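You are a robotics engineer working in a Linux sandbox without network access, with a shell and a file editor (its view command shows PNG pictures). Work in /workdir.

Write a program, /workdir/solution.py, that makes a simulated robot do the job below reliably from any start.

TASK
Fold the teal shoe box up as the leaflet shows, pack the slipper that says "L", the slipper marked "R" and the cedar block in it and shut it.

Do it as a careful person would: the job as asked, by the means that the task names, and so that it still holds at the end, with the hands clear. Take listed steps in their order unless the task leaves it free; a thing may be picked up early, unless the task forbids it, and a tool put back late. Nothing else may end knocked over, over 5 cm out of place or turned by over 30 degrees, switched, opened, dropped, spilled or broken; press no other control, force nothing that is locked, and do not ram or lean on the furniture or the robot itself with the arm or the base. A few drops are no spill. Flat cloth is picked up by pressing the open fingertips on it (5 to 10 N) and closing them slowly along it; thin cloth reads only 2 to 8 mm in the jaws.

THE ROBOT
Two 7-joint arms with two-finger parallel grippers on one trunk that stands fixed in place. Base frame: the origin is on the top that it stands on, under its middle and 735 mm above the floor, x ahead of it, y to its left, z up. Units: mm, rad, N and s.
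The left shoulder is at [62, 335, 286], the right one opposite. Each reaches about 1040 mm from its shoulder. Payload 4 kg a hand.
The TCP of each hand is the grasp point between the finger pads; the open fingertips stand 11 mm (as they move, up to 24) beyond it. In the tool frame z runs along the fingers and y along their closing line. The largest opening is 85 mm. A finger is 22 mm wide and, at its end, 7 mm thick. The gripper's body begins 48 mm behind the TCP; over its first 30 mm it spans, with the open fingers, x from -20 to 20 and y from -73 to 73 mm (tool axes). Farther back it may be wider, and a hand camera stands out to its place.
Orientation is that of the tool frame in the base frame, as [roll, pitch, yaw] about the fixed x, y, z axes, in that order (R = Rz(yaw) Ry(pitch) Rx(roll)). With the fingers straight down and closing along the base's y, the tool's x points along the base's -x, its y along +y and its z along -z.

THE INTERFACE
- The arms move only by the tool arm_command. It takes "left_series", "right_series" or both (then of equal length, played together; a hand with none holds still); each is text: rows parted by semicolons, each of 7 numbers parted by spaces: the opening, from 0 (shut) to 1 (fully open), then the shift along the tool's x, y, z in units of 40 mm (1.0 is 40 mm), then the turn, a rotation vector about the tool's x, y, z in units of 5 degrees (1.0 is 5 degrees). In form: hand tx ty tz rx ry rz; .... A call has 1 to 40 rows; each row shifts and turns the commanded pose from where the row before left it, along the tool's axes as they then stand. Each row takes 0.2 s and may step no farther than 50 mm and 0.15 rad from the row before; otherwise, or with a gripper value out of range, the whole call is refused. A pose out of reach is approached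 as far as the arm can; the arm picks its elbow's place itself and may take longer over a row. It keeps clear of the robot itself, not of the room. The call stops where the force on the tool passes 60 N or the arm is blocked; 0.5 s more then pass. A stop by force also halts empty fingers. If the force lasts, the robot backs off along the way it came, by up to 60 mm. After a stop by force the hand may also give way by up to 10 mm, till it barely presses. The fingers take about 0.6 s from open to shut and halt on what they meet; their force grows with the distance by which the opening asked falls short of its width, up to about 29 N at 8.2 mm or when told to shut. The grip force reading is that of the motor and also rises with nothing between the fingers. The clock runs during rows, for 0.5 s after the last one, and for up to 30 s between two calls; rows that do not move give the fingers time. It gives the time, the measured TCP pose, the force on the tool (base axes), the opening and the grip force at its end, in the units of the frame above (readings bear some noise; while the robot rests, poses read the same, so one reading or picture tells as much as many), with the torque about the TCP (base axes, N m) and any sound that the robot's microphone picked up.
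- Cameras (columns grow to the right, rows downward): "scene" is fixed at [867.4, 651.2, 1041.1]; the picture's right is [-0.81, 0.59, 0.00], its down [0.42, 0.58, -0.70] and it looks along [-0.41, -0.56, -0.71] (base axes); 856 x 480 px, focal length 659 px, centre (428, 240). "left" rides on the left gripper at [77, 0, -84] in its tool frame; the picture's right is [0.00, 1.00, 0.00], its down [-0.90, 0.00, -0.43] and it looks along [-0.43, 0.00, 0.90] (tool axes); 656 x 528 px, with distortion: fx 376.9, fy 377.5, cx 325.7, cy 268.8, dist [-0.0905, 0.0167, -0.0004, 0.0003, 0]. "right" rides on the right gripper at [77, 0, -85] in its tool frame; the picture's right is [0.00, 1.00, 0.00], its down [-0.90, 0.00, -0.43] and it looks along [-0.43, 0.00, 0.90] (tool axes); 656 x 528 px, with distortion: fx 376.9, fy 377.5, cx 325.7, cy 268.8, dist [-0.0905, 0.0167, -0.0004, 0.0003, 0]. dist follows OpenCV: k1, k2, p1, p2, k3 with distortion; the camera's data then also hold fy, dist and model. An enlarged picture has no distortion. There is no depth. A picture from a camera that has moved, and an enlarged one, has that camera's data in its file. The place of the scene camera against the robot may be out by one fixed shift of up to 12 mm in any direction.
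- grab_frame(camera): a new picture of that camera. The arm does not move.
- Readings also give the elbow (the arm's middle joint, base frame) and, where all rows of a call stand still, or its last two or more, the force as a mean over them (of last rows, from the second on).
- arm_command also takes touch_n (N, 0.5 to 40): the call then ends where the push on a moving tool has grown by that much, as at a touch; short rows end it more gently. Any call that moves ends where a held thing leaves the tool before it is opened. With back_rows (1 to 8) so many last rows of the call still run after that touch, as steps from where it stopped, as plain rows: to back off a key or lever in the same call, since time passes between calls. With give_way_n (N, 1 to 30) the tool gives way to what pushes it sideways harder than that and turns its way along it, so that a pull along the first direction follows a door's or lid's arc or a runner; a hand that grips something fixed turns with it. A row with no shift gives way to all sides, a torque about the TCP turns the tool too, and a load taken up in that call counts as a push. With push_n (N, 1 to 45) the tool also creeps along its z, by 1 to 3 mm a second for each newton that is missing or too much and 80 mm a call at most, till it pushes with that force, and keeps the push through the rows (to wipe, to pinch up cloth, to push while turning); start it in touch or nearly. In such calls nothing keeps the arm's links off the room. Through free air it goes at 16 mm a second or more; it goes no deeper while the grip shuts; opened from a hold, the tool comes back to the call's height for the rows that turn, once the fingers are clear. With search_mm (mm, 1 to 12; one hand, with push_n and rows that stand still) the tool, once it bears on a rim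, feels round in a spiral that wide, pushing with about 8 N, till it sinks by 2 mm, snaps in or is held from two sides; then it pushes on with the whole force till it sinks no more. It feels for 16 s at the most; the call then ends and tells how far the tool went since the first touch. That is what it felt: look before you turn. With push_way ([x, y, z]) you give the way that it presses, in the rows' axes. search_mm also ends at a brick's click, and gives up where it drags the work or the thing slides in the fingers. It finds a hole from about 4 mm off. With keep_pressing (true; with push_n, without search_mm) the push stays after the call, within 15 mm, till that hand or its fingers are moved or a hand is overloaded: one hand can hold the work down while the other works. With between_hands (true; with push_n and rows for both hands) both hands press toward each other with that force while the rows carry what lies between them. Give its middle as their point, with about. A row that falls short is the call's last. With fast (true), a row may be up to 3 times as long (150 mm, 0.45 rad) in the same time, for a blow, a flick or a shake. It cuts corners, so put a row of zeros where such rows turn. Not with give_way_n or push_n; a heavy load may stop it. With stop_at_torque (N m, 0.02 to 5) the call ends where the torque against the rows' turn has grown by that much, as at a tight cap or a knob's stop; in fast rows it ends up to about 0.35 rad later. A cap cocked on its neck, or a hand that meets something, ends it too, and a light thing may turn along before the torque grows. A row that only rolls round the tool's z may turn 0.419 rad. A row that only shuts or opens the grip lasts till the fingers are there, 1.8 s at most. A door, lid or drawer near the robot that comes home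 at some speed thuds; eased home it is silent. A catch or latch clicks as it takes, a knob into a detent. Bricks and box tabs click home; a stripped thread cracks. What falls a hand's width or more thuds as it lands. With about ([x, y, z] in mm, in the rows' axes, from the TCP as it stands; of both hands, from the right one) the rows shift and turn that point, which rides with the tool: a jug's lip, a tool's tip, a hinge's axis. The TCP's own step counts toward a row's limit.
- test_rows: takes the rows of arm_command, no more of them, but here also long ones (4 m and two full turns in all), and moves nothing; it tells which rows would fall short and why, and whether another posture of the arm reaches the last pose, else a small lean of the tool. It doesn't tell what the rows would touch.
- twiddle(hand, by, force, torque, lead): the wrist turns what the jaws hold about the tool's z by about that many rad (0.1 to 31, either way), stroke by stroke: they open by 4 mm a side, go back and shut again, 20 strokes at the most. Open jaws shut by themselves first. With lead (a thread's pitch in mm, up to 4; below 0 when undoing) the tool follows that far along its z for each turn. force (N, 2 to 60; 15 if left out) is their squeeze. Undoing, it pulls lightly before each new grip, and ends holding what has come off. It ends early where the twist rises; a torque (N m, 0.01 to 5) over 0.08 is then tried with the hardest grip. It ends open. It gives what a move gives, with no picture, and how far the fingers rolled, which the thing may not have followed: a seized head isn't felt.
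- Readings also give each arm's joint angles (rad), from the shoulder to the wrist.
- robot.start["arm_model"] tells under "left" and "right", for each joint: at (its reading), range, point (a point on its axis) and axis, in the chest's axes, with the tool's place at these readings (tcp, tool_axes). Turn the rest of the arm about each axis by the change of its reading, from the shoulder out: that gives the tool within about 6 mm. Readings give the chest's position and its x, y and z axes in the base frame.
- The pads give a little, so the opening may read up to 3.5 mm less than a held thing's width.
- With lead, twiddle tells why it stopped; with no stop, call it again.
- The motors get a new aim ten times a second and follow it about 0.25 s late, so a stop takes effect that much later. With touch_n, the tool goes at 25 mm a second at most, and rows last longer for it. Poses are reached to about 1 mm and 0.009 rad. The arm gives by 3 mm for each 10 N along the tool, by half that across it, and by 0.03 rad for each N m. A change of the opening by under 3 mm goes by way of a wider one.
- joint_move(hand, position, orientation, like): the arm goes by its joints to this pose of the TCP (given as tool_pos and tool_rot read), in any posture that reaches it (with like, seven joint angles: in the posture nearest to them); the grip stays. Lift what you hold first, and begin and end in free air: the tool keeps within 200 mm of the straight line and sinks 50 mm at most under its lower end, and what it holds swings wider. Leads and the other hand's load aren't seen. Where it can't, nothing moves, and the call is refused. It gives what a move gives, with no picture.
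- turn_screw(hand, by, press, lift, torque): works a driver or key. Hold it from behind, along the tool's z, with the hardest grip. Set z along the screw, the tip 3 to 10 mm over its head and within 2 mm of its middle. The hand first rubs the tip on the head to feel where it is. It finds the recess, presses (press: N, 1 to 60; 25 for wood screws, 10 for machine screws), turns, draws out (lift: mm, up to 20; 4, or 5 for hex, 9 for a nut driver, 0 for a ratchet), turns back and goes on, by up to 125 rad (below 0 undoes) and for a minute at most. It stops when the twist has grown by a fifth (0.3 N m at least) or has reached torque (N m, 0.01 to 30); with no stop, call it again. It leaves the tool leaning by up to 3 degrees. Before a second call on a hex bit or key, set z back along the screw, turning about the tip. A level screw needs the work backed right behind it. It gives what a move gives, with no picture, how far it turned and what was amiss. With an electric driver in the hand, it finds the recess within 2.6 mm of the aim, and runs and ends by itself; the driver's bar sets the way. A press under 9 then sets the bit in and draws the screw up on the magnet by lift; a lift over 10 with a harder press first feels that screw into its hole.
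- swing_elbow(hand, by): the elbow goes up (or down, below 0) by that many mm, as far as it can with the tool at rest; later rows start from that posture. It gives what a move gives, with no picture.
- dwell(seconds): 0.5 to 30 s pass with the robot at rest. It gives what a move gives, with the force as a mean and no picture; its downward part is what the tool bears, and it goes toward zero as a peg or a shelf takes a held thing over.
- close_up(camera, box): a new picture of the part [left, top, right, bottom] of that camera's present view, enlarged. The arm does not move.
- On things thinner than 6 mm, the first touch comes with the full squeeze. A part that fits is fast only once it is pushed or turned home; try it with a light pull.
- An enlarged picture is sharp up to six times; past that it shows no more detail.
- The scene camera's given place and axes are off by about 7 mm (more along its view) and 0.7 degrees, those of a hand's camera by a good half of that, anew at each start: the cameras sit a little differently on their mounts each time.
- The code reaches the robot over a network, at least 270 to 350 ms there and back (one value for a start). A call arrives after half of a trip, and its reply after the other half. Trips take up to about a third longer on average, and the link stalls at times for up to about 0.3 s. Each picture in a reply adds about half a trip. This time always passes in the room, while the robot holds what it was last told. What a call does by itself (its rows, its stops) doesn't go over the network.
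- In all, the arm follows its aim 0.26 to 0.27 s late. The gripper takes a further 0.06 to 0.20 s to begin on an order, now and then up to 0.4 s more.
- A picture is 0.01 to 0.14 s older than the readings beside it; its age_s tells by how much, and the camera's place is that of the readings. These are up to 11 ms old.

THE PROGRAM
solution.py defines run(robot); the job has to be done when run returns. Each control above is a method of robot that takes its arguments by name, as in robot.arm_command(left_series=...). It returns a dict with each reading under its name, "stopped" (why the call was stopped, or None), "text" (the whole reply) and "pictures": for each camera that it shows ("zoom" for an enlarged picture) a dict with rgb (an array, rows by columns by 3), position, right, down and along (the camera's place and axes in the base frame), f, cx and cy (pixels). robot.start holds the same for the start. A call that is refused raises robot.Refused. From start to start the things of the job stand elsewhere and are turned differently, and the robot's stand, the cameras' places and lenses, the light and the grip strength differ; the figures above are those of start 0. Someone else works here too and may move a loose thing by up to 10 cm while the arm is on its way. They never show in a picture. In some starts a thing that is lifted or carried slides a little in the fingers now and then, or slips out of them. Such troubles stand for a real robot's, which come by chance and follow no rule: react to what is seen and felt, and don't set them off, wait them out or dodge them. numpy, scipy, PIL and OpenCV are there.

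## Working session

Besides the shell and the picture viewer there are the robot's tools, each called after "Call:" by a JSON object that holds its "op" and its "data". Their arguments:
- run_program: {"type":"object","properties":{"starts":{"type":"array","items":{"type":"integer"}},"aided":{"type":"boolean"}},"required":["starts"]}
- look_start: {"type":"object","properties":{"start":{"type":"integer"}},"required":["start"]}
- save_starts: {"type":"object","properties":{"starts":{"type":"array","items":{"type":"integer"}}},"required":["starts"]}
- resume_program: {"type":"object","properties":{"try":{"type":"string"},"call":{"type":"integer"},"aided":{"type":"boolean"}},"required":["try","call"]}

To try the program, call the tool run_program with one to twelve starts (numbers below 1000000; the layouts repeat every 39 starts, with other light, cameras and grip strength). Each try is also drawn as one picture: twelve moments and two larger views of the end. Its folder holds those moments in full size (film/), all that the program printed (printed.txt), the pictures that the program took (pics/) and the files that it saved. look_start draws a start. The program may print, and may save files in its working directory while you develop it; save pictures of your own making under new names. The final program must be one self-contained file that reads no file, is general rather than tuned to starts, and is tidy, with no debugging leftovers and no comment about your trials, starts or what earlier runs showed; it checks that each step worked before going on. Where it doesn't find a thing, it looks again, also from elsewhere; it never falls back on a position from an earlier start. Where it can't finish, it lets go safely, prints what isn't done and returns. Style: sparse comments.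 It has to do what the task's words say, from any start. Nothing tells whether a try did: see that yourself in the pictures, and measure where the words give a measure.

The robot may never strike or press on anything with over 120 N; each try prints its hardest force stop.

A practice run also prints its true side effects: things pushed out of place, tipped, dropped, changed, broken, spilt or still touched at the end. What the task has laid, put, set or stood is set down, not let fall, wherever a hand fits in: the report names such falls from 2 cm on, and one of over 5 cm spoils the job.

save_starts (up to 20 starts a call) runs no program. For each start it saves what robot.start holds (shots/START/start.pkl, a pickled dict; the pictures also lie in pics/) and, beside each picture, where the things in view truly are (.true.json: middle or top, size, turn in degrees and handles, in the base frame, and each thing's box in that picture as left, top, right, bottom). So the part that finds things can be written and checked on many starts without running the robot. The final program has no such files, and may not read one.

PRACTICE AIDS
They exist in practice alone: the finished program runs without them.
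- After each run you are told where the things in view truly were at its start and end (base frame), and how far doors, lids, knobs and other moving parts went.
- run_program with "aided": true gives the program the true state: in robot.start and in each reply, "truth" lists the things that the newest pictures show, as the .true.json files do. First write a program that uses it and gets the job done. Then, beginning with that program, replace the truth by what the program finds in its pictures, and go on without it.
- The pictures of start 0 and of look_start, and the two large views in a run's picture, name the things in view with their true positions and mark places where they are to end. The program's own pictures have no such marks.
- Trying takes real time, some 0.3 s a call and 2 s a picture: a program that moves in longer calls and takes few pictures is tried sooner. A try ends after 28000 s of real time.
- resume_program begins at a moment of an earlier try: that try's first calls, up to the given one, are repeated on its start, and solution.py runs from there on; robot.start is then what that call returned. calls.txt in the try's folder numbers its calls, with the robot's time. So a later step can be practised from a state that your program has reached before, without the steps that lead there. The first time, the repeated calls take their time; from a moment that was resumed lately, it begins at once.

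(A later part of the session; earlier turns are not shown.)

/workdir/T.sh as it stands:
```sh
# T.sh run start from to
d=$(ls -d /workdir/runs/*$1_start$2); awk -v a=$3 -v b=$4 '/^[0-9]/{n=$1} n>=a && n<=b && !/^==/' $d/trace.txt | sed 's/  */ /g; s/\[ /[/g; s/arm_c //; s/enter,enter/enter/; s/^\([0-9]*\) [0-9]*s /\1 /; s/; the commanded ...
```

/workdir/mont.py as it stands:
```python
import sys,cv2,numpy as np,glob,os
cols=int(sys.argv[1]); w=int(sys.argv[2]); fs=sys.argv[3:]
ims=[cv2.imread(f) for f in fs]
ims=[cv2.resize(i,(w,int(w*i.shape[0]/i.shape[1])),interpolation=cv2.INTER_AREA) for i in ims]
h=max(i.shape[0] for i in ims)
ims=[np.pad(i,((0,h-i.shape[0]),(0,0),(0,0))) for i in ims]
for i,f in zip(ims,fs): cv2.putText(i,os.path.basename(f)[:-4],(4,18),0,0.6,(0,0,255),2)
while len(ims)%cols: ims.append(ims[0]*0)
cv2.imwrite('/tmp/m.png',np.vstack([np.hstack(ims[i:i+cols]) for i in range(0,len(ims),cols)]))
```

```bash
cd /workdir && cp -r src old/src2; sh T.sh 046 14 23 30; sh T.sh 046 14 117 123; sh T.sh 046 3 115 121; sh T.sh 046 14 186 213 | cut -c1-150
```

```text
23 act,push l [-28.7 77.6 4.6] g0.0 F[0.1 4.4 29.4] {'push_n': 30} 
24 act,pry r [164.5 29.9 -0.5] g0.0 F[0.1 0.1 2.2] 
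25 act,pry,push r [157.1 29.6 -0.5] g0.0 F[10.4 -1.6 0.1] {'push_n': 12} 
26 act,pry,push r [139. 27.6 46.6] g0.0 F[9.5 -3.2 2.2] {'push_n': 12} 
27 act,do r [161.8 30.7 6.2] g0.0 F[-0.7 -0.5 -0.8] 
28 act,do r [52.7 -43.7 43.1] g0.0 F[5. -0.5 1.8] 
29 act,do r [35.7 -43.5 18.3] g0.0 F[3.6 -0.8 17. ] 
30 act r [36. -43.5 15.5] g0.0 F[3.4 -4. 28.5] 
117 act,lower l [0.1 281.4 4.3] g0.1 F[-0.6 0.4 -0.5] r [-0.9 -281.6 4.5] g0.0 F[0.8 0.8 0. ] {'touch_n': 8} 
118 act,do l [-0.6 270.8 -0.4] g0.1 F[0.1 7.8 7.8] r [0.5 -269.2 -0.6] g0.0 F[0.1 -5.3 4.4] 
119 act,do l [-1.2 248.1 54.1] g0.1 F[-1.3 4.9 2.3] r [1.5 -247.2 53.9] g0.0 F[-1. -4.5 2.1] 
120 act,do l [-0.1 275.8 0.2] g0.1 F[-0. -0.3 -1. ] r [-0.1 -274.6 -0.6] g0.0 F[-0.9 -0.4 0.2] 
121 act,do l [-0.4 197.6 69. ] g0.1 F[-0.3 2.2 1.6] r [1. -198.1 68.2] g0.0 F[-0.4 -1.4 0.9] 
122 act,do l [-0.8 144.8 8.2] g0.1 F[-0.8 1.2 2.1] r [1.2 -144. 9.3] g0.0 F[-0. -2. 2.8] 
123 act,do l [-0.1 210.3 150.8] g0.1 F[0.1 -0.6 -0.8] r [1.2 -211. 151.9] g0.0 F[0.3 -0.5 -0.1] 
 enter [('left', (105, 12), 0.3), ('right', (-105, 12), 0.3)]
115 act,lower l [0.4 281.7 4.2] g0.2 F[0. -1.4 -0.3] r [-0.5 -281.6 5. ] g0.0 F[0.5 0.3 -0.7] {'touch_n': 8} 
116 act,do l [0.4 269. -0.4] g0.2 F[-0. 2.8 6. ] r [1. -271.7 -0.7] g0.0 F[-0.6 -2.4 4.7] 
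117 act,do l [-0.3 248. 53.2] g0.2 F[-0.8 6.7 4. ] r [0.8 -249.8 53.3] g0.0 F[-0.2 -4.9 2.1] 
118 act,do l [0.5 274.9 -0.8] g0.2 F[0.1 0. 0. ] r [-0.2 -276.1 0.4] g0.0 F[0.5 0.5 -0.5] 
119 act,do l [0.1 197. 69.1] g0.2 F[-0.1 1.2 1.1] r [0.3 -198.3 68.1] g0.0 F[0.3 -1.5 0.3] 
120 act,do l [0.4 144.2 7.6] g0.2 F[1.5 0.7 3.7] r [-0.5 -146.3 8.5] g0.0 F[-1.8 -1.7 6. ] 
121 act,do l [1. 210.6 148.9] g0.2 F[0.5 -0.3 0.8] r [-0. -210.9 150.5] g0.0 F[-0.1 0.5 -0.2] 
 enter [('left', (105, 12), 0.3), ('right', (-105, 12), 0.3)]
186 act,roll,lower r [-1.3 -186.5 92.2] g85.2 F[-0.2 -0.3 -1.3] 
187 act,roll,lower r [-0.5 -159.2 33.3] g85.2 F[0.8 -0.2 1. ] {'touch_n': 8} 
188 act,roll,do r [1.6 -79.6 87. ] g85.6 F[-0.2 -7.5 0.8] 
189 act,roll,do r [0.8 -93.4 24.3] g49.4 F[-1.1 -4. 8.8] 
190 act,roll,do r [-1.1 -105.6 21.7] g9.1 F[-2.4 -2.3 0.6] 
191 act,seat r [1.1 -104.6 18.6] g11.2 F[0.2 0.3 6.1] 
192 act,seat r [3.9 -105.3 9. ] g9.5 F[-4.1 -2.5 35.1] 
193 act,seat r [4.6 -105.7 8.7] g9.2 F[-3.2 -6.1 33.7] 
194 act,seat r [-0.1 -105.1 15.9] g13.2 F[0.9 1. 0.1] 
195 act,seat r [1.1 -104.2 10.3] g13.2 F[-2.9 0.7 13.3] 
196 act,seat r [0.9 -105.9 10.1] g9.1 F[-4.8 -0.7 13.3] 
197 act,seat r [-0.5 -105.8 18. ] g9.1 F[0.4 -0.2 2.4] 
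198 act,seat r [0.7 -105.9 10.3] g9.4 F[-7.3 -3.7 41.1] 
199 act,seat r [0.8 -105.9 10.2] g9.4 F[-7.8 -3.4 41.4] 
200 act,seat r [-0.3 -105.1 17.3] g11.0 F[-0.2 -0.8 2.1] 
201 act,seat r [1.3 -105. 9.4] g10.4 F[-7.2 -1.9 35.2] 
202 act,seat r [1.4 -106. 9.1] g9.4 F[-3.4 -2.6 33.7] 
203 act,seat r [1.1 -105.6 9.8] g9.6 F[0.2 -1.4 -0.7] 
204 act,push r [0.8 -105.5 9.8] g9.6 F[-2.9 -4. 13.5] {'push_n': 15} 
205 act,leave_ear,grip l [-30.4 104.1 25.1] g34.6 F[-0.9 -0.3 -0.3] 
206 act,leave_ear l [-7.4 104.7 168.2] g34.6 F[-0.5 -0.4 -0.1] 
 enter [('left', 18, 0.23)]
207 act,roll,enter,travel l [5.8 188.7 158.8] g85.3 F[-0.2 -0.6 -0.3] 
208 joint act,roll,enter,arrive,jump l [6.3 189. 160.4] g85.3 F[0.3 0.1 0.1] 
209 act,roll,lower l [7.7 185.4 91.4] g85.3 F[0.2 -1.3 0. ] 
210 act,roll,lower l [8.3 159.2 33.9] g85.3 F[0.2 -0.1 -0.1] {'touch_n': 8} 
211 act,roll,do l [6.2 76.9 90.3] g87.3 F[-1.4 4.9 16.1] 
212 act,roll,do l [9.4 88.7 45.1] g81.0 F[6.6 5.1 35.6] 
213 act,roll,do l [7. 109.7 41.2] g79.9 F[3.1 12.2 21. ] 
```

```bash
cd /workdir && d=runs/046_start3; python3 mont.py 1 1200 $d/v199*.jpg $d/v240*.jpg $d/v298*.jpg
```

```text
(no output)
```

View /tmp/m.png

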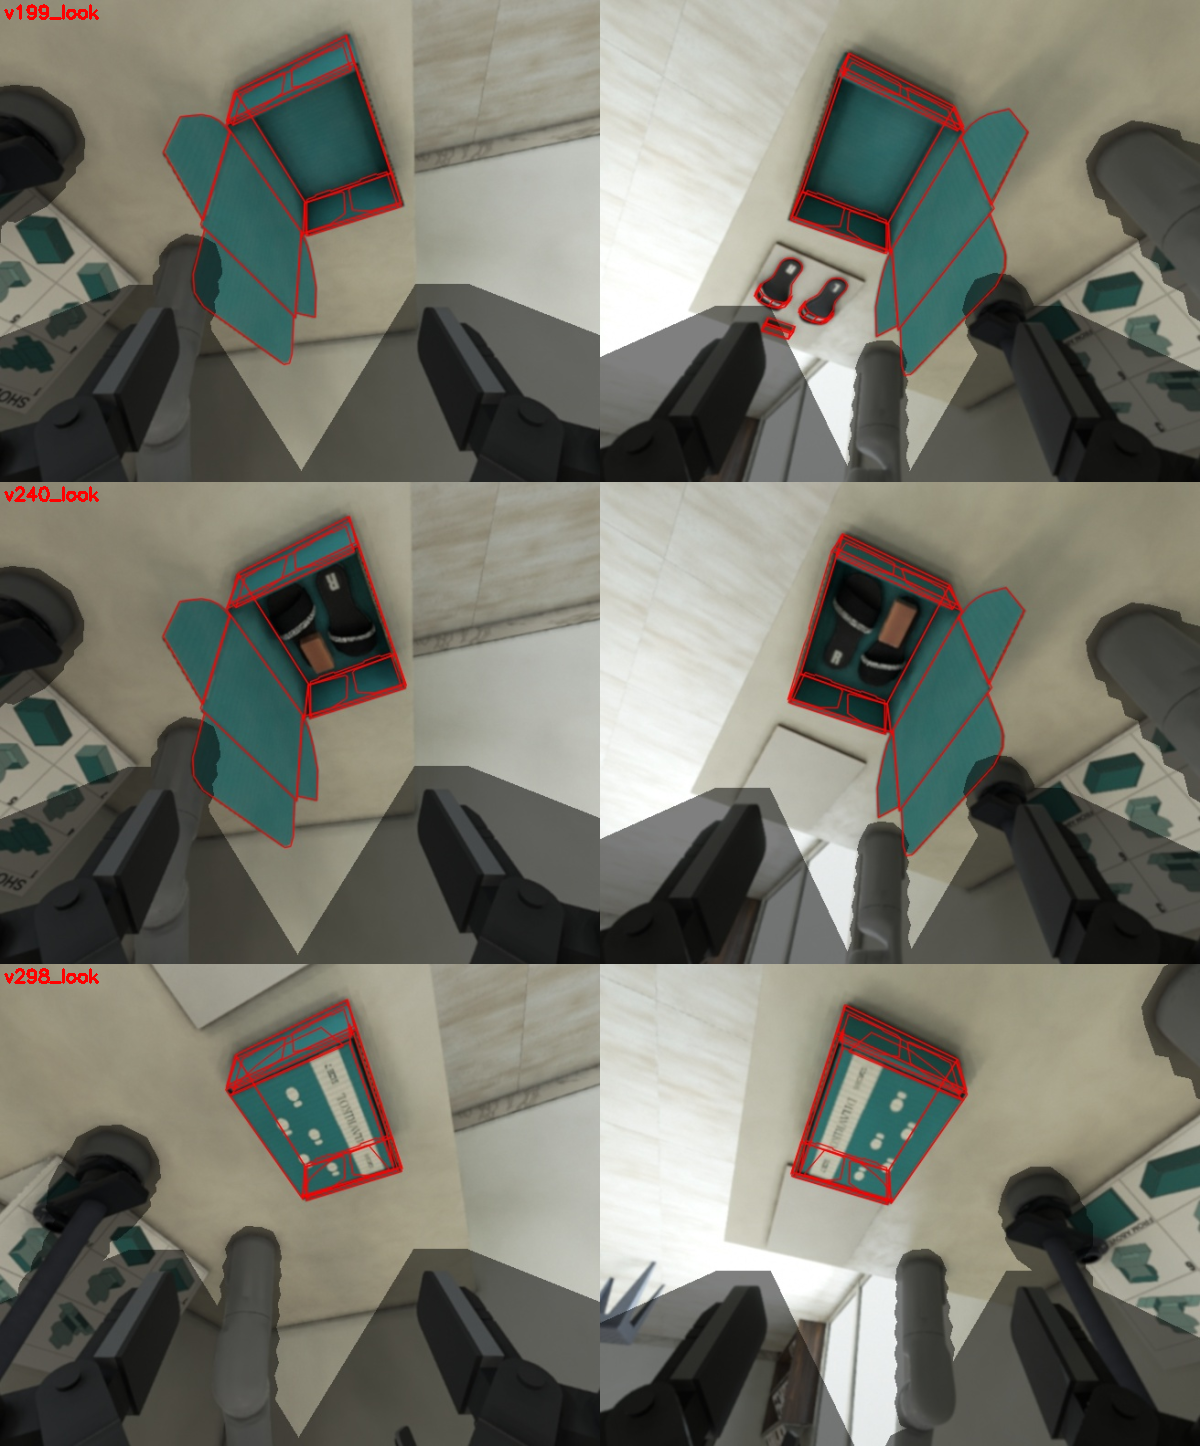

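```bash
cd /workdir && wc -l src/* && cat src/a_core.py src/b_arm.py
```

```text
  162 src/a_core.py
  191 src/b_arm.py
   98 src/c_blank.py
  172 src/d_see.py
  148 src/e_plan.py
  263 src/f_bench.py
  591 src/g_steps.py
   71 src/h_main.py
 1696 total
"""Folds the shoe box, packs the two slippers and the cedar block, and shuts the lid."""
import itertools
import re
from collections import namedtuple
from functools import cached_property

import cv2
import numpy as np
from scipy.ndimage import map_coordinates
from scipy.optimize import least_squares
from scipy.spatial.distance import cdist
from scipy.spatial.transform import Rotation

EX, EY, EZ = np.eye(3)
HANDS = ('left', 'right')
SIDES = (1, -1)
STROKE = 85.0

Pose = namedtuple('Pose', 'p R gap')


class Failed(Exception):
    pass


# ---------------------------------------------------------------- geometry

def vec(*values):
    return np.array(values, float)


def unit(v):
    return np.asarray(v, float) / np.linalg.norm(v)


def cos(deg):
    return np.cos(np.radians(deg))


def sin(deg):
    return np.sin(np.radians(deg))


def bearing(v):
    return float(np.degrees(np.arctan2(v[1], v[0])))


def wrap(deg):
    return (deg + 180) % 360 - 180


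def turn(axis, deg):
    x, y, z = axis
    cross = np.array([[0, -z, y], [z, 0, -x], [-y, x, 0]])
    return np.eye(3) + sin(deg) * cross + (1 - cos(deg)) * (cross @ cross)


def rotvec(R):
    return Rotation.from_matrix(R).as_rotvec()


def other(hand):
    return HANDS[hand == 'left']


def hand_at(side):
    return HANDS[side < 0]


def tip_length(gap):
    return np.interp(gap, np.linspace(0, STROKE, 5), [24.5, 24.3, 22.3, 18, 11])


def attitude(camera, lean=0, toward=0):
    """Fingers down with the camera at that bearing, then the wrist leant toward another bearing."""
    return turn(turn(EZ, toward) @ EY, lean) @ turn(EZ, camera) @ np.diag([1.0, -1, -1])


def tip_at(point, R, gap=0, offset=(0, 0, 0)):
    """The pose that puts the fingertips' middle, or a point offset from it, on this point."""
    return Pose(point - R @ (offset + EZ * tip_length(gap)), R, gap)


def tip_of(pose):
    return pose.p + pose.R[:, 2] * tip_length(pose.gap)


def moved(pose, by=(0, 0, 0), gap=None):
    return Pose(pose.p + by, pose.R, pose.gap if gap is None else gap)


def raised(pose, height):
    return moved(pose, EZ * (height - tip_of(pose)[2]))


def above(pose, height):
    return raised(pose, max(height, tip_of(pose)[2]))


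def drawn_back(pose, by, gap=None):
    return moved(pose, -by * pose.R[:, 2], gap)


def swung(pose, pivot, deg):
    R = turn(EY, deg)
    return Pose(pivot + R @ (pose.p - pivot), R @ pose.R, pose.gap)


def steps_between(a, b, step, swing):
    angle = np.arccos(np.clip(((a.R * b.R).sum() - 1) / 2, -1, 1))
    far = max(np.linalg.norm(b.p - a.p) / step, angle / swing)
    return max(1, int(np.ceil(far - 1e-6)))


def blend(a, b, n):
    spin = rotvec(a.R.T @ b.R)
    return [Pose(a.p + (b.p - a.p) * t, a.R @ Rotation.from_rotvec(spin * t).as_matrix(), b.gap)
            for t in np.arange(1, n + 1) / n]


def densify(path, step, swing):
    return path[:1] + [pose for a, b in zip(path, path[1:]) for pose in blend(a, b, steps_between(a, b, step, swing))]


def sketch(path):
    """The path in a few evenly spread poses."""
    kept = path[:1]
    for pose in densify(path, 30, 0.12):
        if steps_between(kept[-1], pose, 45, 0.2) > 1:
            kept.append(pose)
    return kept + path[-1:]


class Place:
    """Where a thing stands on the table; maps its own frame to the base frame."""

    def __init__(self, x, y, angle, z=0):
        self.c, self.angle, self.R = vec(x, y, z), float(angle), turn(EZ, angle)

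    def __call__(self, what):
        if isinstance(what, Pose):
            return Pose(self(what.p), self.R @ what.R, what.gap)
        if isinstance(what, list):
            return [self(item) for item in what]
        return what @ self.R.T + self.c

    def local(self, what):
        if isinstance(what, Pose):
            return Pose(self.local(what.p), self.R.T @ what.R, what.gap)
        return (what - self.c) @ self.R

    def apart(self, place):
        return np.linalg.norm(place.c - self.c) + 2 * abs(wrap(place.angle - self.angle))

    def toward(self, place, share):
        x, y, _ = self.c + share * (place.c - self.c)
        return Place(x, y, self.angle + share * wrap(place.angle - self.angle))


WORLD = Place(0, 0, 0)


# ---------------------------------------------------------------- arms

# Balls (x, y, z, radius) in the tool frame that cover the hand, its camera and the wrist.
HAND_BALLS = np.array([
    [0, 0, -112, 46], [70, 0, -100, 30], [0, 38, -66, 25], [0, -38, -66, 25],
    [0, 0, -170, 45], [0, 0, -240, 45], [0, 0, -309, 55],
    [0, 20, -40, 20], [0, -20, -40, 20], [0, 0, -12, 15], [0, 0, 12, 13]], float)
LINK_RADII = vec(55, 55, 60, 50, 48, 48, 48)
RADII = np.r_[LINK_RADII, HAND_BALLS[:, 3]]
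BULKY = len(RADII) - 4
WRIST = 309.5
ROWS = 40
POST = np.array([[0, 0, z, 55 if z < 120 else 25] for z in range(30, 900, 30)], float)
COLUMNS = np.array([[60, 330 * s, z, 50] for s in SIDES for z in range(20, 300, 45)], float)
FIXTURES = np.vstack([POST, COLUMNS])
FEET, FOOT_RADIUS = FIXTURES[FIXTURES[:, 2] < 40, :2], 50


class Arm:
    """Kinematics of one arm, worked out for many postures at once."""

    def __init__(self, start, hand):
        model, chest = start['arm_model'][hand], np.array(start['chest position'])
        self.at, self.range = np.array(model['at']), np.array(model['range'])
        self.points = np.array(model['point']) + chest
        self.axes = np.array([unit(a) for a in model['axis']])
        self.cross = np.array([np.cross(np.eye(3), a) for a in self.axes])
        self.tcp = np.array(model['tcp']) + chest
        self.tool = Rotation.from_matrix(np.array(model['tool_axes']).T).as_matrix()
        self.shoulder = vec(*self.points[0, :2], self.points[1, 2])

    def forward(self, q):
        d = (q - self.at)[:, :, None, None]
        joints = np.eye(3) + np.sin(d) * self.cross + (1 - np.cos(d)) * (self.cross @ self.cross)
        R, shift = np.eye(3), np.zeros(3)
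        points, axes = np.empty((2, len(q), 7, 3))
        for i in range(7):
            points[:, i], axes[:, i] = R @ self.points[i] + shift, R @ self.axes[i]
            R = R @ joints[:, i]
            shift = points[:, i] - R @ self.points[i]
        return R @ self.tcp + shift, R @ self.tool, points, axes

    def inverse(self, q, p, R, rounds):
        for _ in range(rounds):
            tcp, tool, points, axes = self.forward(q)
            twist = 0.5 * np.cross(tool, R, axis=1).sum(2)
            error = np.hstack([(p - tcp) / 300, twist])
            J = np.concatenate([np.cross(axes, tcp[:, None] - points) / 300, axes], 2)
            step = (J @ np.linalg.solve(J.transpose(0, 2, 1) @ J + 1e-4 * np.eye(6), error[..., None]))[..., 0]
            q = q + step / np.maximum(1, np.abs(step).max(1, keepdims=True) / 0.4)
        return q, np.abs(error).max(1)

    def balls(self, q):
        tcp, tool, points, _ = self.forward(q)
        shoulder, elbow, wrist = points[:, [1]], points[:, [3]], points[:, [5]]
        upper = shoulder + (elbow - shoulder) * vec(0.55, 0.78, 1)[:, None]
        lower = elbow + (wrist - elbow) * vec(0.2, 0.4, 0.6, 0.8)[:, None]
        centres = np.concatenate([upper, lower, tcp[:, None] + HAND_BALLS[:, :3] @ tool.transpose(0, 2, 1)], 1)
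        return np.dstack([centres, np.tile(RADII, (len(q), 1))])

    def in_reach(self, path):
        far = [np.linalg.norm(pose.p - WRIST * pose.R[:, 2] - self.shoulder) for pose in path]
        return min(far) > 250 and max(far) < 730

    def follow(self, q, paths):
        """For each start posture and path: its slack to the joint limits (rad), its balls and its last posture."""
        slack, balls = np.full(len(q), 9.0), []
        for i in range(max(map(len, paths))):
            poses = [path[min(i, len(path) - 1)] for path in paths]
            q, error = self.inverse(q, np.array([a.p for a in poses]), np.array([a.R for a in poses]), 4)
            balls.append(self.balls(q))
            room = np.minimum(q - self.range[:, 0], self.range[:, 1] - q)
            room[:, 3] = np.minimum(2 * room[:, 3], 0.6 * (q[:, 3] - 0.2))
            elbow = (balls[-1][:, 2, 2] - 250) / 400
            slack = np.minimum.reduce([slack, room.min(1), elbow, np.where(error > 0.01, -1, 9)])
        return slack, np.stack(balls, 1), q

    def postures(self, paths):
        """The best elbow-up posture to begin each path in, with its slack and its balls."""
        seeds = []
        for path, swivel in itertools.product(paths, (0, -0.6, 0.6)):
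            reach = path[0].p - WRIST * path[0].R[:, 2] - self.shoulder
            seeds.append([np.radians(bearing(reach)) * self.axes[0, 2] + 0.8 * swivel, 0.5, swivel, 1.7, 0, 0.9, 0])
        q, tries = np.array(seeds), [path for path in paths for _ in range(3)]
        p, R = np.array([path[0].p for path in tries]), np.array([path[0].R for path in tries])
        off = self.forward(q)[1].transpose(0, 2, 1) @ R
        q[:, 6] = np.arctan2(off[:, 1, 0] - off[:, 0, 1], off[:, 0, 0] + off[:, 1, 1]) * (self.axes[6] @ self.tool[:, 2])
        q = (self.inverse(q, p, R, 12)[0] + np.pi) % (2 * np.pi) - np.pi
        slack, balls, _ = self.follow(q, tries)
        merit = np.minimum(slack, 0.4) + balls[:, 0, 2, 2] / 2000
        best = merit.reshape(-1, 3).argmax(1) + 3 * np.arange(len(paths))
        return q[best], slack[best], balls[best]


def clearance(balls, others):
    """Least gap between two sets of balls."""
    a, b = balls.reshape(-1, 4), others.reshape(-1, 4)
    return (cdist(a[:, :3], b[:, :3]) - a[:, 3:] - b[:, 3]).min()


class Rig:
    """Moves the arms through absolute poses and keeps the latest readings."""

    def __init__(self, robot):
        self.robot = robot
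        self.arm = {hand: Arm(robot.start, hand) for hand in HANDS}
        self.pose, self.force, self.joints, self.clicks = {}, {}, {}, 0
        self.read(robot.start)
        self.aim = {hand: moved(pose, gap=min(pose.gap, STROKE)) for hand, pose in self.pose.items()}
        self.unsure = set()

    def read(self, reply):
        for hand in HANDS:
            R = Rotation.from_euler('xyz', reply[hand + '_tool_rot']).as_matrix()
            self.pose[hand] = Pose(vec(*reply[hand + '_tool_pos']), R, reply[hand + '_width'])
            self.force[hand] = vec(*reply[hand + '_contact_force'])
            self.joints[hand] = vec(*reply[hand + '_joint angles'])
        self.clicks += sum(sounds.count('click') for sounds in re.findall('heard:.*', reply.get('text', '')))
        return reply

    def balls(self, hand):
        return self.arm[hand].balls(self.joints[hand][None])[0]

    def tip(self, hand):
        return tip_of(self.pose[hand])

    def play(self, paths, step=40, swing=0.13, carrying=False, **options):
        """Runs each hand through its poses, in step with the other; returns why it stopped short, or None."""
        rows = {hand: [self.aim[hand]] for hand in paths}
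        for i in range(max(map(len, paths.values()))):
            goal = {hand: path[min(i, len(path) - 1)] for hand, path in paths.items()}
            n = max(steps_between(rows[hand][-1], goal[hand], step, swing) for hand in paths)
            for hand in paths:
                rows[hand] += blend(rows[hand][-1], goal[hand], n)
        count = max(map(len, rows.values())) - 1
        series = {hand + '_series': '; '.join(map(self.row, poses, poses[1:ROWS + 1])) for hand, poses in rows.items()}
        stopped = self.read(self.robot.arm_command(**series, **options))['stopped']
        at_row = re.search(r'row (\d+)', stopped or '')
        done = min(int(at_row.group(1)) if at_row else ROWS, count)
        for hand in paths:
            self.aim[hand] = self.aim_after(hand, rows[hand][done], stopped, options)
        if stopped and (carrying or 'left the tool' not in stopped):
            return stopped
        if done == count and not stopped:
            return None
        return self.play({hand: poses[done + (not stopped):] for hand, poses in rows.items()}, step, swing, carrying, **options)

    @staticmethod
    def row(a, b):
        values = [np.clip(b.gap / STROKE, 0, 1), *(a.R.T @ (b.p - a.p) / 40), *(np.degrees(rotvec(a.R.T @ b.R)) / 5)]
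        return ' '.join(f'{v:.5f}' for v in values)

    def aim_after(self, hand, asked, stopped, options):
        """The pose that the next rows count from; in free air it is drawn toward the measured one."""
        pose = self.pose[hand]
        if stopped or 'push_n' in options:
            self.unsure.add(hand)
        if stopped:
            return moved(pose, gap=asked.gap)
        if 'push_n' in options:
            way = asked.R @ options['push_way']
            give = 0.15 * (1 + options['push_way'][2] ** 2) * max(0, -self.force[hand] @ way)
            return moved(asked, way * ((pose.p - asked.p) @ way + give))
        free = np.linalg.norm(self.force[hand]) < 2.5 and np.linalg.norm(pose.p - asked.p) < 15
        return moved(asked, 0.35 * free * (pose.p - asked.p))

    def move(self, hand, *path, **options):
        return self.play({hand: list(path)}, **options)

    def grip(self, gap, *hands):
        """Sets the openings and returns the narrowest that came of it."""
        self.play({hand: [moved(self.aim[hand], gap=gap)] * 2 for hand in hands})
        return min(self.pose[hand].gap for hand in hands)

    def push(self, hand, way, newtons, path=None, keep=False):
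        way = [float(v) for v in self.aim[hand].R.T @ way]
        return self.move(hand, *(path or [self.aim[hand]] * 5), push_n=newtons, push_way=way, keep_pressing=keep)

    def jump(self, hand, pose, posture):
        """Goes to the pose by the joints; returns whether it got there."""
        try:
            reply = self.robot.joint_move(hand=hand, position=pose.p.tolist(), like=posture.tolist(),
                                          orientation=Rotation.from_matrix(pose.R).as_euler('xyz').tolist())
        except self.robot.Refused:
            return False
        stopped = self.read(reply)['stopped']
        self.unsure.discard(hand)
        self.aim[hand] = self.aim_after(hand, moved(pose, gap=self.aim[hand].gap), stopped, {})
        return not stopped
```

```bash
cd /workdir && cat src/c_blank.py src/d_see.py
```

```text
# ---------------------------------------------------------------- the blank

# The box's frame: x toward the front wall, z up. Each panel has its parent, a point on its crease,
# the way it lies from that crease when flat, and its outline. Folding the box up turns each by +90 degrees.
HALF_DEPTH, HALF_WIDTH, HEIGHT, CARD = 74.0, 108.0, 73.0, 3.0
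EAR_CREASE, WING_CREASE, LID_DEPTH, FLAP_DEPTH = 105.0, 97.5, 145.0, 70.0
Panel = namedtuple('Panel', 'parent pivot axis outline')


def mirrored(half):
    return half + [(x, -y) for x, y in half[::-1]]


def at_height(outline, z):
    return np.array([(x, y, z) for x, y in outline], float)


def cut_blank():
    panels = {
        'base': (None, (0, 0), (1, 0), mirrored([(74, 108), (-74, 108)])),
        'front': ('base', (74, 0), (1, 0), mirrored([(136, 2), (139, 8), (147, 11), (147, 106), (74, 106)])),
        'back': ('base', (-74, 0), (-1, 0), mirrored([(-74, 106), (-147, 106)])),
        'lid': ('back', (-147, 0), (-1, 0), mirrored([(-147, 99), (-292, 99)])),
        'flap': ('lid', (-292, 0), (-1, 0), mirrored([(-292, 93), (-342, 93), (-356, 87), (-362, 73)]))}
    ear = [(144, 105), (141, 150), (127, 175), (81, 175), (77, 171), (77, 105)]
    for s in SIDES:
        for name, parent, crease, outline in (
                ('front ear', 'front', 105, ear),
                ('back ear', 'back', 105, [(-x, y) for x, y in ear[::-1]]),
                ('outer', 'base', 108, [(75, 108), (75, 181), (-75, 181), (-75, 108)]),
                ('top', ('outer', s), 181, [(71, 181), (71, 188), (-71, 188), (-71, 181)]),
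                ('inner', ('top', s), 188, [(70.5, 188), (68, 260), (53, 260), (52, 263), (26, 263), (25, 260), (-25, 260),
                                            (-26, 263), (-52, 263), (-53, 260), (-68, 260), (-70.5, 188)]),
                ('wing', 'lid', 97.5, [(-149, 97.5), (-155, 118), (-165, 130), (-178, 141), (-212, 161), (-263, 161),
                                       (-285, 100), (-285, 97.5)])):
            panels[name, s] = (parent, (0, s * crease), (0, s), [(x, s * y) for x, y in outline][::s])
    return {name: Panel(parent, vec(*pivot, CARD / 2), np.cross(vec(*way, 0), EZ), at_height(outline, CARD / 2))
            for name, (parent, pivot, way, outline) in panels.items()}


PANELS = cut_blank()


def fold(angles):
    """Each panel's rotation and shift in the box's frame at these crease angles."""
    frames = {'base': (np.eye(3), np.zeros(3))}
    for name, panel in PANELS.items():
        if panel.parent:
            R, shift = frames[panel.parent]
            own = R @ turn(panel.axis, angles.get(name, 0))
            frames[name] = own, shift + (R - own) @ panel.pivot
    return frames


def outlines(angles):
    return [PANELS[name].outline @ R.T + shift for name, (R, shift) in fold(angles).items()]


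def edge_weights(faces, spacing):
    """The matrix that turns the faces' corners into points along their edges, and the face of each point."""
    rows, owners, first = [], [], 0
    corners = np.eye(sum(map(len, faces)))
    for k, face in enumerate(faces):
        for i, j in enumerate(np.roll(range(len(face)), -1)):
            n = int(np.linalg.norm(face[j] - face[i]) / spacing) + 1
            t = (np.arange(n)[:, None] + 0.5) / n
            rows.append((1 - t) * corners[first + i] + t * corners[first + j])
            owners += [k] * n
        first += len(face)
    return np.vstack(rows), np.array(owners)


def scatter(faces):
    """Points on the edges of the faces and within them."""
    weights, owners = edge_weights(faces, 35)
    edge = weights @ np.vstack(faces)
    middles = np.array([face.mean(0) for face in faces])
    return np.vstack([*faces, edge, (edge + middles[owners])[::3] / 2, middles])


def slipper_faces():
    sole = mirrored([(76, 5), (74, 14), (69, 22), (58, 28), (40, 30), (15, 28), (2, 23), (-10, 19), (-55, 20),
                     (-66, 17), (-73, 10), (-76, 3)])
    arch = [(32, 0.2), (31, 0.55), (20, 0.88), (0, 1), (-20, 0.88), (-31, 0.55), (-32, 0.2)]
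    strap = [np.array([(20, y, 33 * z), (51, y, 25 * z), (51, v, 25 * w), (20, v, 33 * w)])
             for (y, z), (v, w) in zip(arch, arch[1:])]
    return [at_height(sole, 5)] + strap


def block_faces():
    low, high = (at_height(mirrored([(30, 15), (-30, 15)]), z) for z in (1, 16))
    return [high] + [np.array([low[i - 1], low[i], high[i], high[i - 1]]) for i in range(4)]


Shape = namedtuple('Shape', 'colour faces')
BLANK, SLIPPER, BLOCK = Shape('teal', outlines({})), Shape('black', slipper_faces()), Shape('cedar', block_faces())


# ---------------------------------------------------------------- seeing

SPHERE = np.array([unit(v) for v in itertools.product((-1, 0, 1), repeat=3) if any(v)])
BRIDGED = {'teal': 7, 'black': 13, 'cedar': 4}
MOUNT_ERROR = vec(5, 5, 5, 0.5, 0.5, 0.5)


def paint(shape, polygons):
    mask = np.zeros(shape, np.uint8)
    for polygon in polygons:
        cv2.fillPoly(mask, [np.int32(np.clip(polygon, -5000, 5000) * 8)], 1, shift=3)
    return mask


def disc(pixels):
    size = 2 * int(pixels / 2) + 1
    return cv2.getStructuringElement(cv2.MORPH_ELLIPSE, (size, size))


class View:
    """One picture: its camera, its colour masks, and the pixels that the robot leaves open."""

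    def __init__(self, picture, error, blockers, target):
        self.error = error
        self.origin = vec(*picture['position'])
        self.axes = np.array([picture[axis] for axis in ('right', 'down', 'along')]).T
        self.focal = vec(picture['f'], picture.get('fy', picture['f']))
        self.centre = vec(picture['cx'], picture['cy']) - 0.5
        self.grain = np.linalg.norm(target - self.origin) / self.focal[0]
        rgb = np.float32(picture['rgb'])
        if picture.get('dist') is not None:
            lens = np.vstack([np.c_[np.diag(self.focal), self.centre], EZ])
            rgb = cv2.undistort(rgb, lens, vec(*picture['dist']))
        rgb = cv2.GaussianBlur(rgb, (0, 0), 0.8) + 8
        few = rgb[::4, ::4].reshape(-1, 3)
        plain = few[few[:, 1] / few[:, 0] <= max(1.2, (few[:, 1] / few[:, 0]).min())]
        rgb /= np.median(plain[plain[:, 1] >= np.percentile(plain[:, 1], 60)], axis=0)
        self.light = rgb.max(2)
        green, blue = np.log(rgb[..., 1] / rgb[..., 0]), np.log(rgb[..., 2] / rgb[..., 0])
        masks = {'teal': (green > 0.22) & (blue < green + 0.35),
                 'black': (self.light < 0.42) & (np.abs(green) < 0.22),
                 'cedar': (green < -0.22) & (blue > 2.3 * green)}
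        self.masks = {colour: self.bridge(np.uint8(mask), colour) for colour, mask in masks.items()}
        hulls = [cv2.convexHull(np.float32(self.pixels(cloud)))[:, 0] for cloud in blockers
                 if ((cloud - self.origin) @ self.axes[:, 2]).max() > 10]
        self.open = 1 - paint(self.light.shape, hulls)
        self.fields = {}

    def bridge(self, mask, colour):
        return cv2.morphologyEx(mask, cv2.MORPH_CLOSE, disc(BRIDGED[colour] / self.grain))

    def pixels(self, points):
        local = ((points - self.origin) @ self.axes - self.error[:3])
        local = local + np.cross(local, np.radians(self.error[3:]))
        return local[..., :2] / np.maximum(local[..., 2:], 5) * self.focal + self.centre

    def sample(self, image, points, outside=0.0):
        return map_coordinates(image, np.moveaxis(self.pixels(points), -1, 0)[::-1], float, order=1, cval=outside)

    def draw(self, faces):
        corners = self.pixels(np.vstack(faces))
        return paint(self.light.shape, np.split(corners, np.cumsum([len(face) for face in faces[:-1]])))

    def evidence(self, colour):
        return (2 * np.float32(self.masks[colour]) - 1) * self.open

    def support(self, colour, faces):
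        """The area (mm²) of the faces that shows their colour, less the area that shows another."""
        seen = self.draw(faces) & self.open
        return (2 * cv2.countNonZero(seen & self.masks[colour]) - cv2.countNonZero(seen)) * self.grain ** 2

    def rim(self, colour, faces, weights, owners):
        """Of the points along the edges, those on the visible silhouette, each with its step to the visible side."""
        points = weights @ np.vstack(faces)
        normals = np.array([unit(np.cross(face, np.roll(face, -1, 0)).sum(0)) for face in faces])[owners]
        rays = self.origin - points
        facing = (normals * rays).sum(1) / np.linalg.norm(rays, axis=1)
        inner = cv2.erode(self.bridge(self.draw(faces), colour), disc(5))
        keep = (self.sample(self.open & (1 - inner), points) > 0.99) & (np.abs(facing) > 0.12)
        return weights[keep], (normals * np.sign(facing)[:, None] * CARD / 2)[keep]

    def offsets(self, colour, points):
        """How far (mm) each point lies outside the patches of that colour."""
        if colour not in self.fields:
            mask = self.masks[colour]
            field = cv2.distanceTransform(1 - mask, cv2.DIST_L2, 5) - cv2.distanceTransform(mask, cv2.DIST_L2, 5)
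            self.fields[colour] = cv2.GaussianBlur(np.clip(field - 0.5 * np.sign(field), -999, 999), (0, 0), 1)
        at = self.pixels(points).T[::-1]
        return map_coordinates(self.fields[colour], at, float, order=1, mode='nearest') * self.grain


def support(views, colour, faces):
    return sum(view.support(colour, faces) for view in views)


def fit(views, colour, model, guess, spread, reaches=(8, 4, 2)):
    """Adjusts the model's values till its silhouette lies on the colour's edges; also gives the share that does."""
    weights, owners = edge_weights(model(guess), 7)
    change = np.zeros(len(guess))

    def offsets(change):
        corners = np.vstack(model(guess + spread * change))
        return np.concatenate([view.offsets(colour, picks @ corners + steps) for view, (picks, steps) in zip(views, rims)])

    def misfit(change, reach):
        off = offsets(change)
        return np.r_[0.3 * off / np.hypot(1, off / reach), change]

    for reach in reaches:
        faces = model(guess + spread * change)
        rims = [view.rim(colour, faces, weights, owners) for view in views]
        change = least_squares(misfit, change, args=(reach,), max_nfev=12, ftol=1e-3).x
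    off = offsets(change)
    return guess + spread * change, (np.abs(off) < 3).sum() / max(len(off), 15)


def spot(views, shape, count, grid, middle=(300, 0), size=(450, 900)):
    """Rough places of flat things of that shape, found in the views as laid onto the table."""
    xs, ys = (np.arange(m - s, m + s, grid) for m, s in zip(middle, size))
    table = np.stack(np.broadcast_arrays(xs[None], ys[:, None], np.vstack(shape.faces)[:, 2].mean()), -1)
    votes = sum(view.sample(view.evidence(shape.colour), table) for view in views)
    ground = np.float32(votes / np.maximum(1, sum(view.sample(view.open, table) for view in views)))
    half = int((np.linalg.norm(np.vstack(shape.faces), axis=1).max() + 20) / grid)
    ground = np.pad(ground, half)
    angles, scores = np.arange(-180, 180, 6), []
    for angle in angles:
        inside = paint((2 * half + 1,) * 2, [face[:, :2] / grid + half for face in Place(0, 0, angle)(shape.faces)])
        around = cv2.dilate(inside, disc(32 / grid)) - inside
        template = np.float32(inside / inside.sum() - around / around.sum()) / 2
        scores.append(cv2.matchTemplate(ground, template, cv2.TM_CCORR))
    best, which, found = np.max(scores, 0), np.argmax(scores, 0), []
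    for _ in range(count):
        row, column = np.unravel_index(best.argmax(), best.shape)
        found.append((best[row, column], Place(xs[column], ys[row], angles[which[row, column]])))
        cv2.circle(best, (int(column), int(row)), int(55 / grid), -1, -1)
    return found


class Eyes:
    """Takes views, with each camera's mount error as far as it is known."""

    def __init__(self, rig):
        self.rig = rig
        self.errors = {camera: np.zeros(6) for camera in HANDS + ('scene',)}

    def blockers(self, camera):
        balls, clouds = [FIXTURES], []
        for hand, pose in self.rig.pose.items():
            arm = self.rig.balls(hand)
            balls += [arm[:len(LINK_RADII)] if hand == camera else arm, [(arm[0] + [*self.rig.arm[hand].shoulder, 60]) / 2]]
            gap, tip = pose.gap / 2, tip_length(pose.gap)
            sections = (14, (gap - 3, gap + 15), tip + 2), (23, (gap - 3, gap + 34), tip - 42), (24, (0, 80), -55)
            finger = np.array([(x * s, y, z) for s in SIDES for x, ys, z in sections for y in ys])
            clouds += [pose.p + (finger * vec(1, s, 1)) @ pose.R.T for s in SIDES]
        return clouds + [ball[:3] + (ball[3] + 14) * SPHERE for ball in np.vstack(balls)]

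    def view(self, camera, target):
        picture = self.rig.robot.grab_frame(camera=camera)['pictures'][camera]
        return View(picture, self.errors[camera], self.blockers(camera), target)

    def calibrate(self, views, place):
        """Finds the hand cameras' mount errors together with the place of the flat blank."""
        def model(values):
            for hand, error in zip(HANDS, values[3:].reshape(2, 6)):
                self.errors[hand][:] = error
            return Place(*values[:3])(BLANK.faces)

        guess = np.r_[place.c[:2], place.angle, np.zeros(12)]
        values, share = fit(views, 'teal', model, guess, np.r_[30, 30, 10, MOUNT_ERROR, MOUNT_ERROR], (30, 15, 6, 3, 2))
        return Place(*values[:3]), share
```

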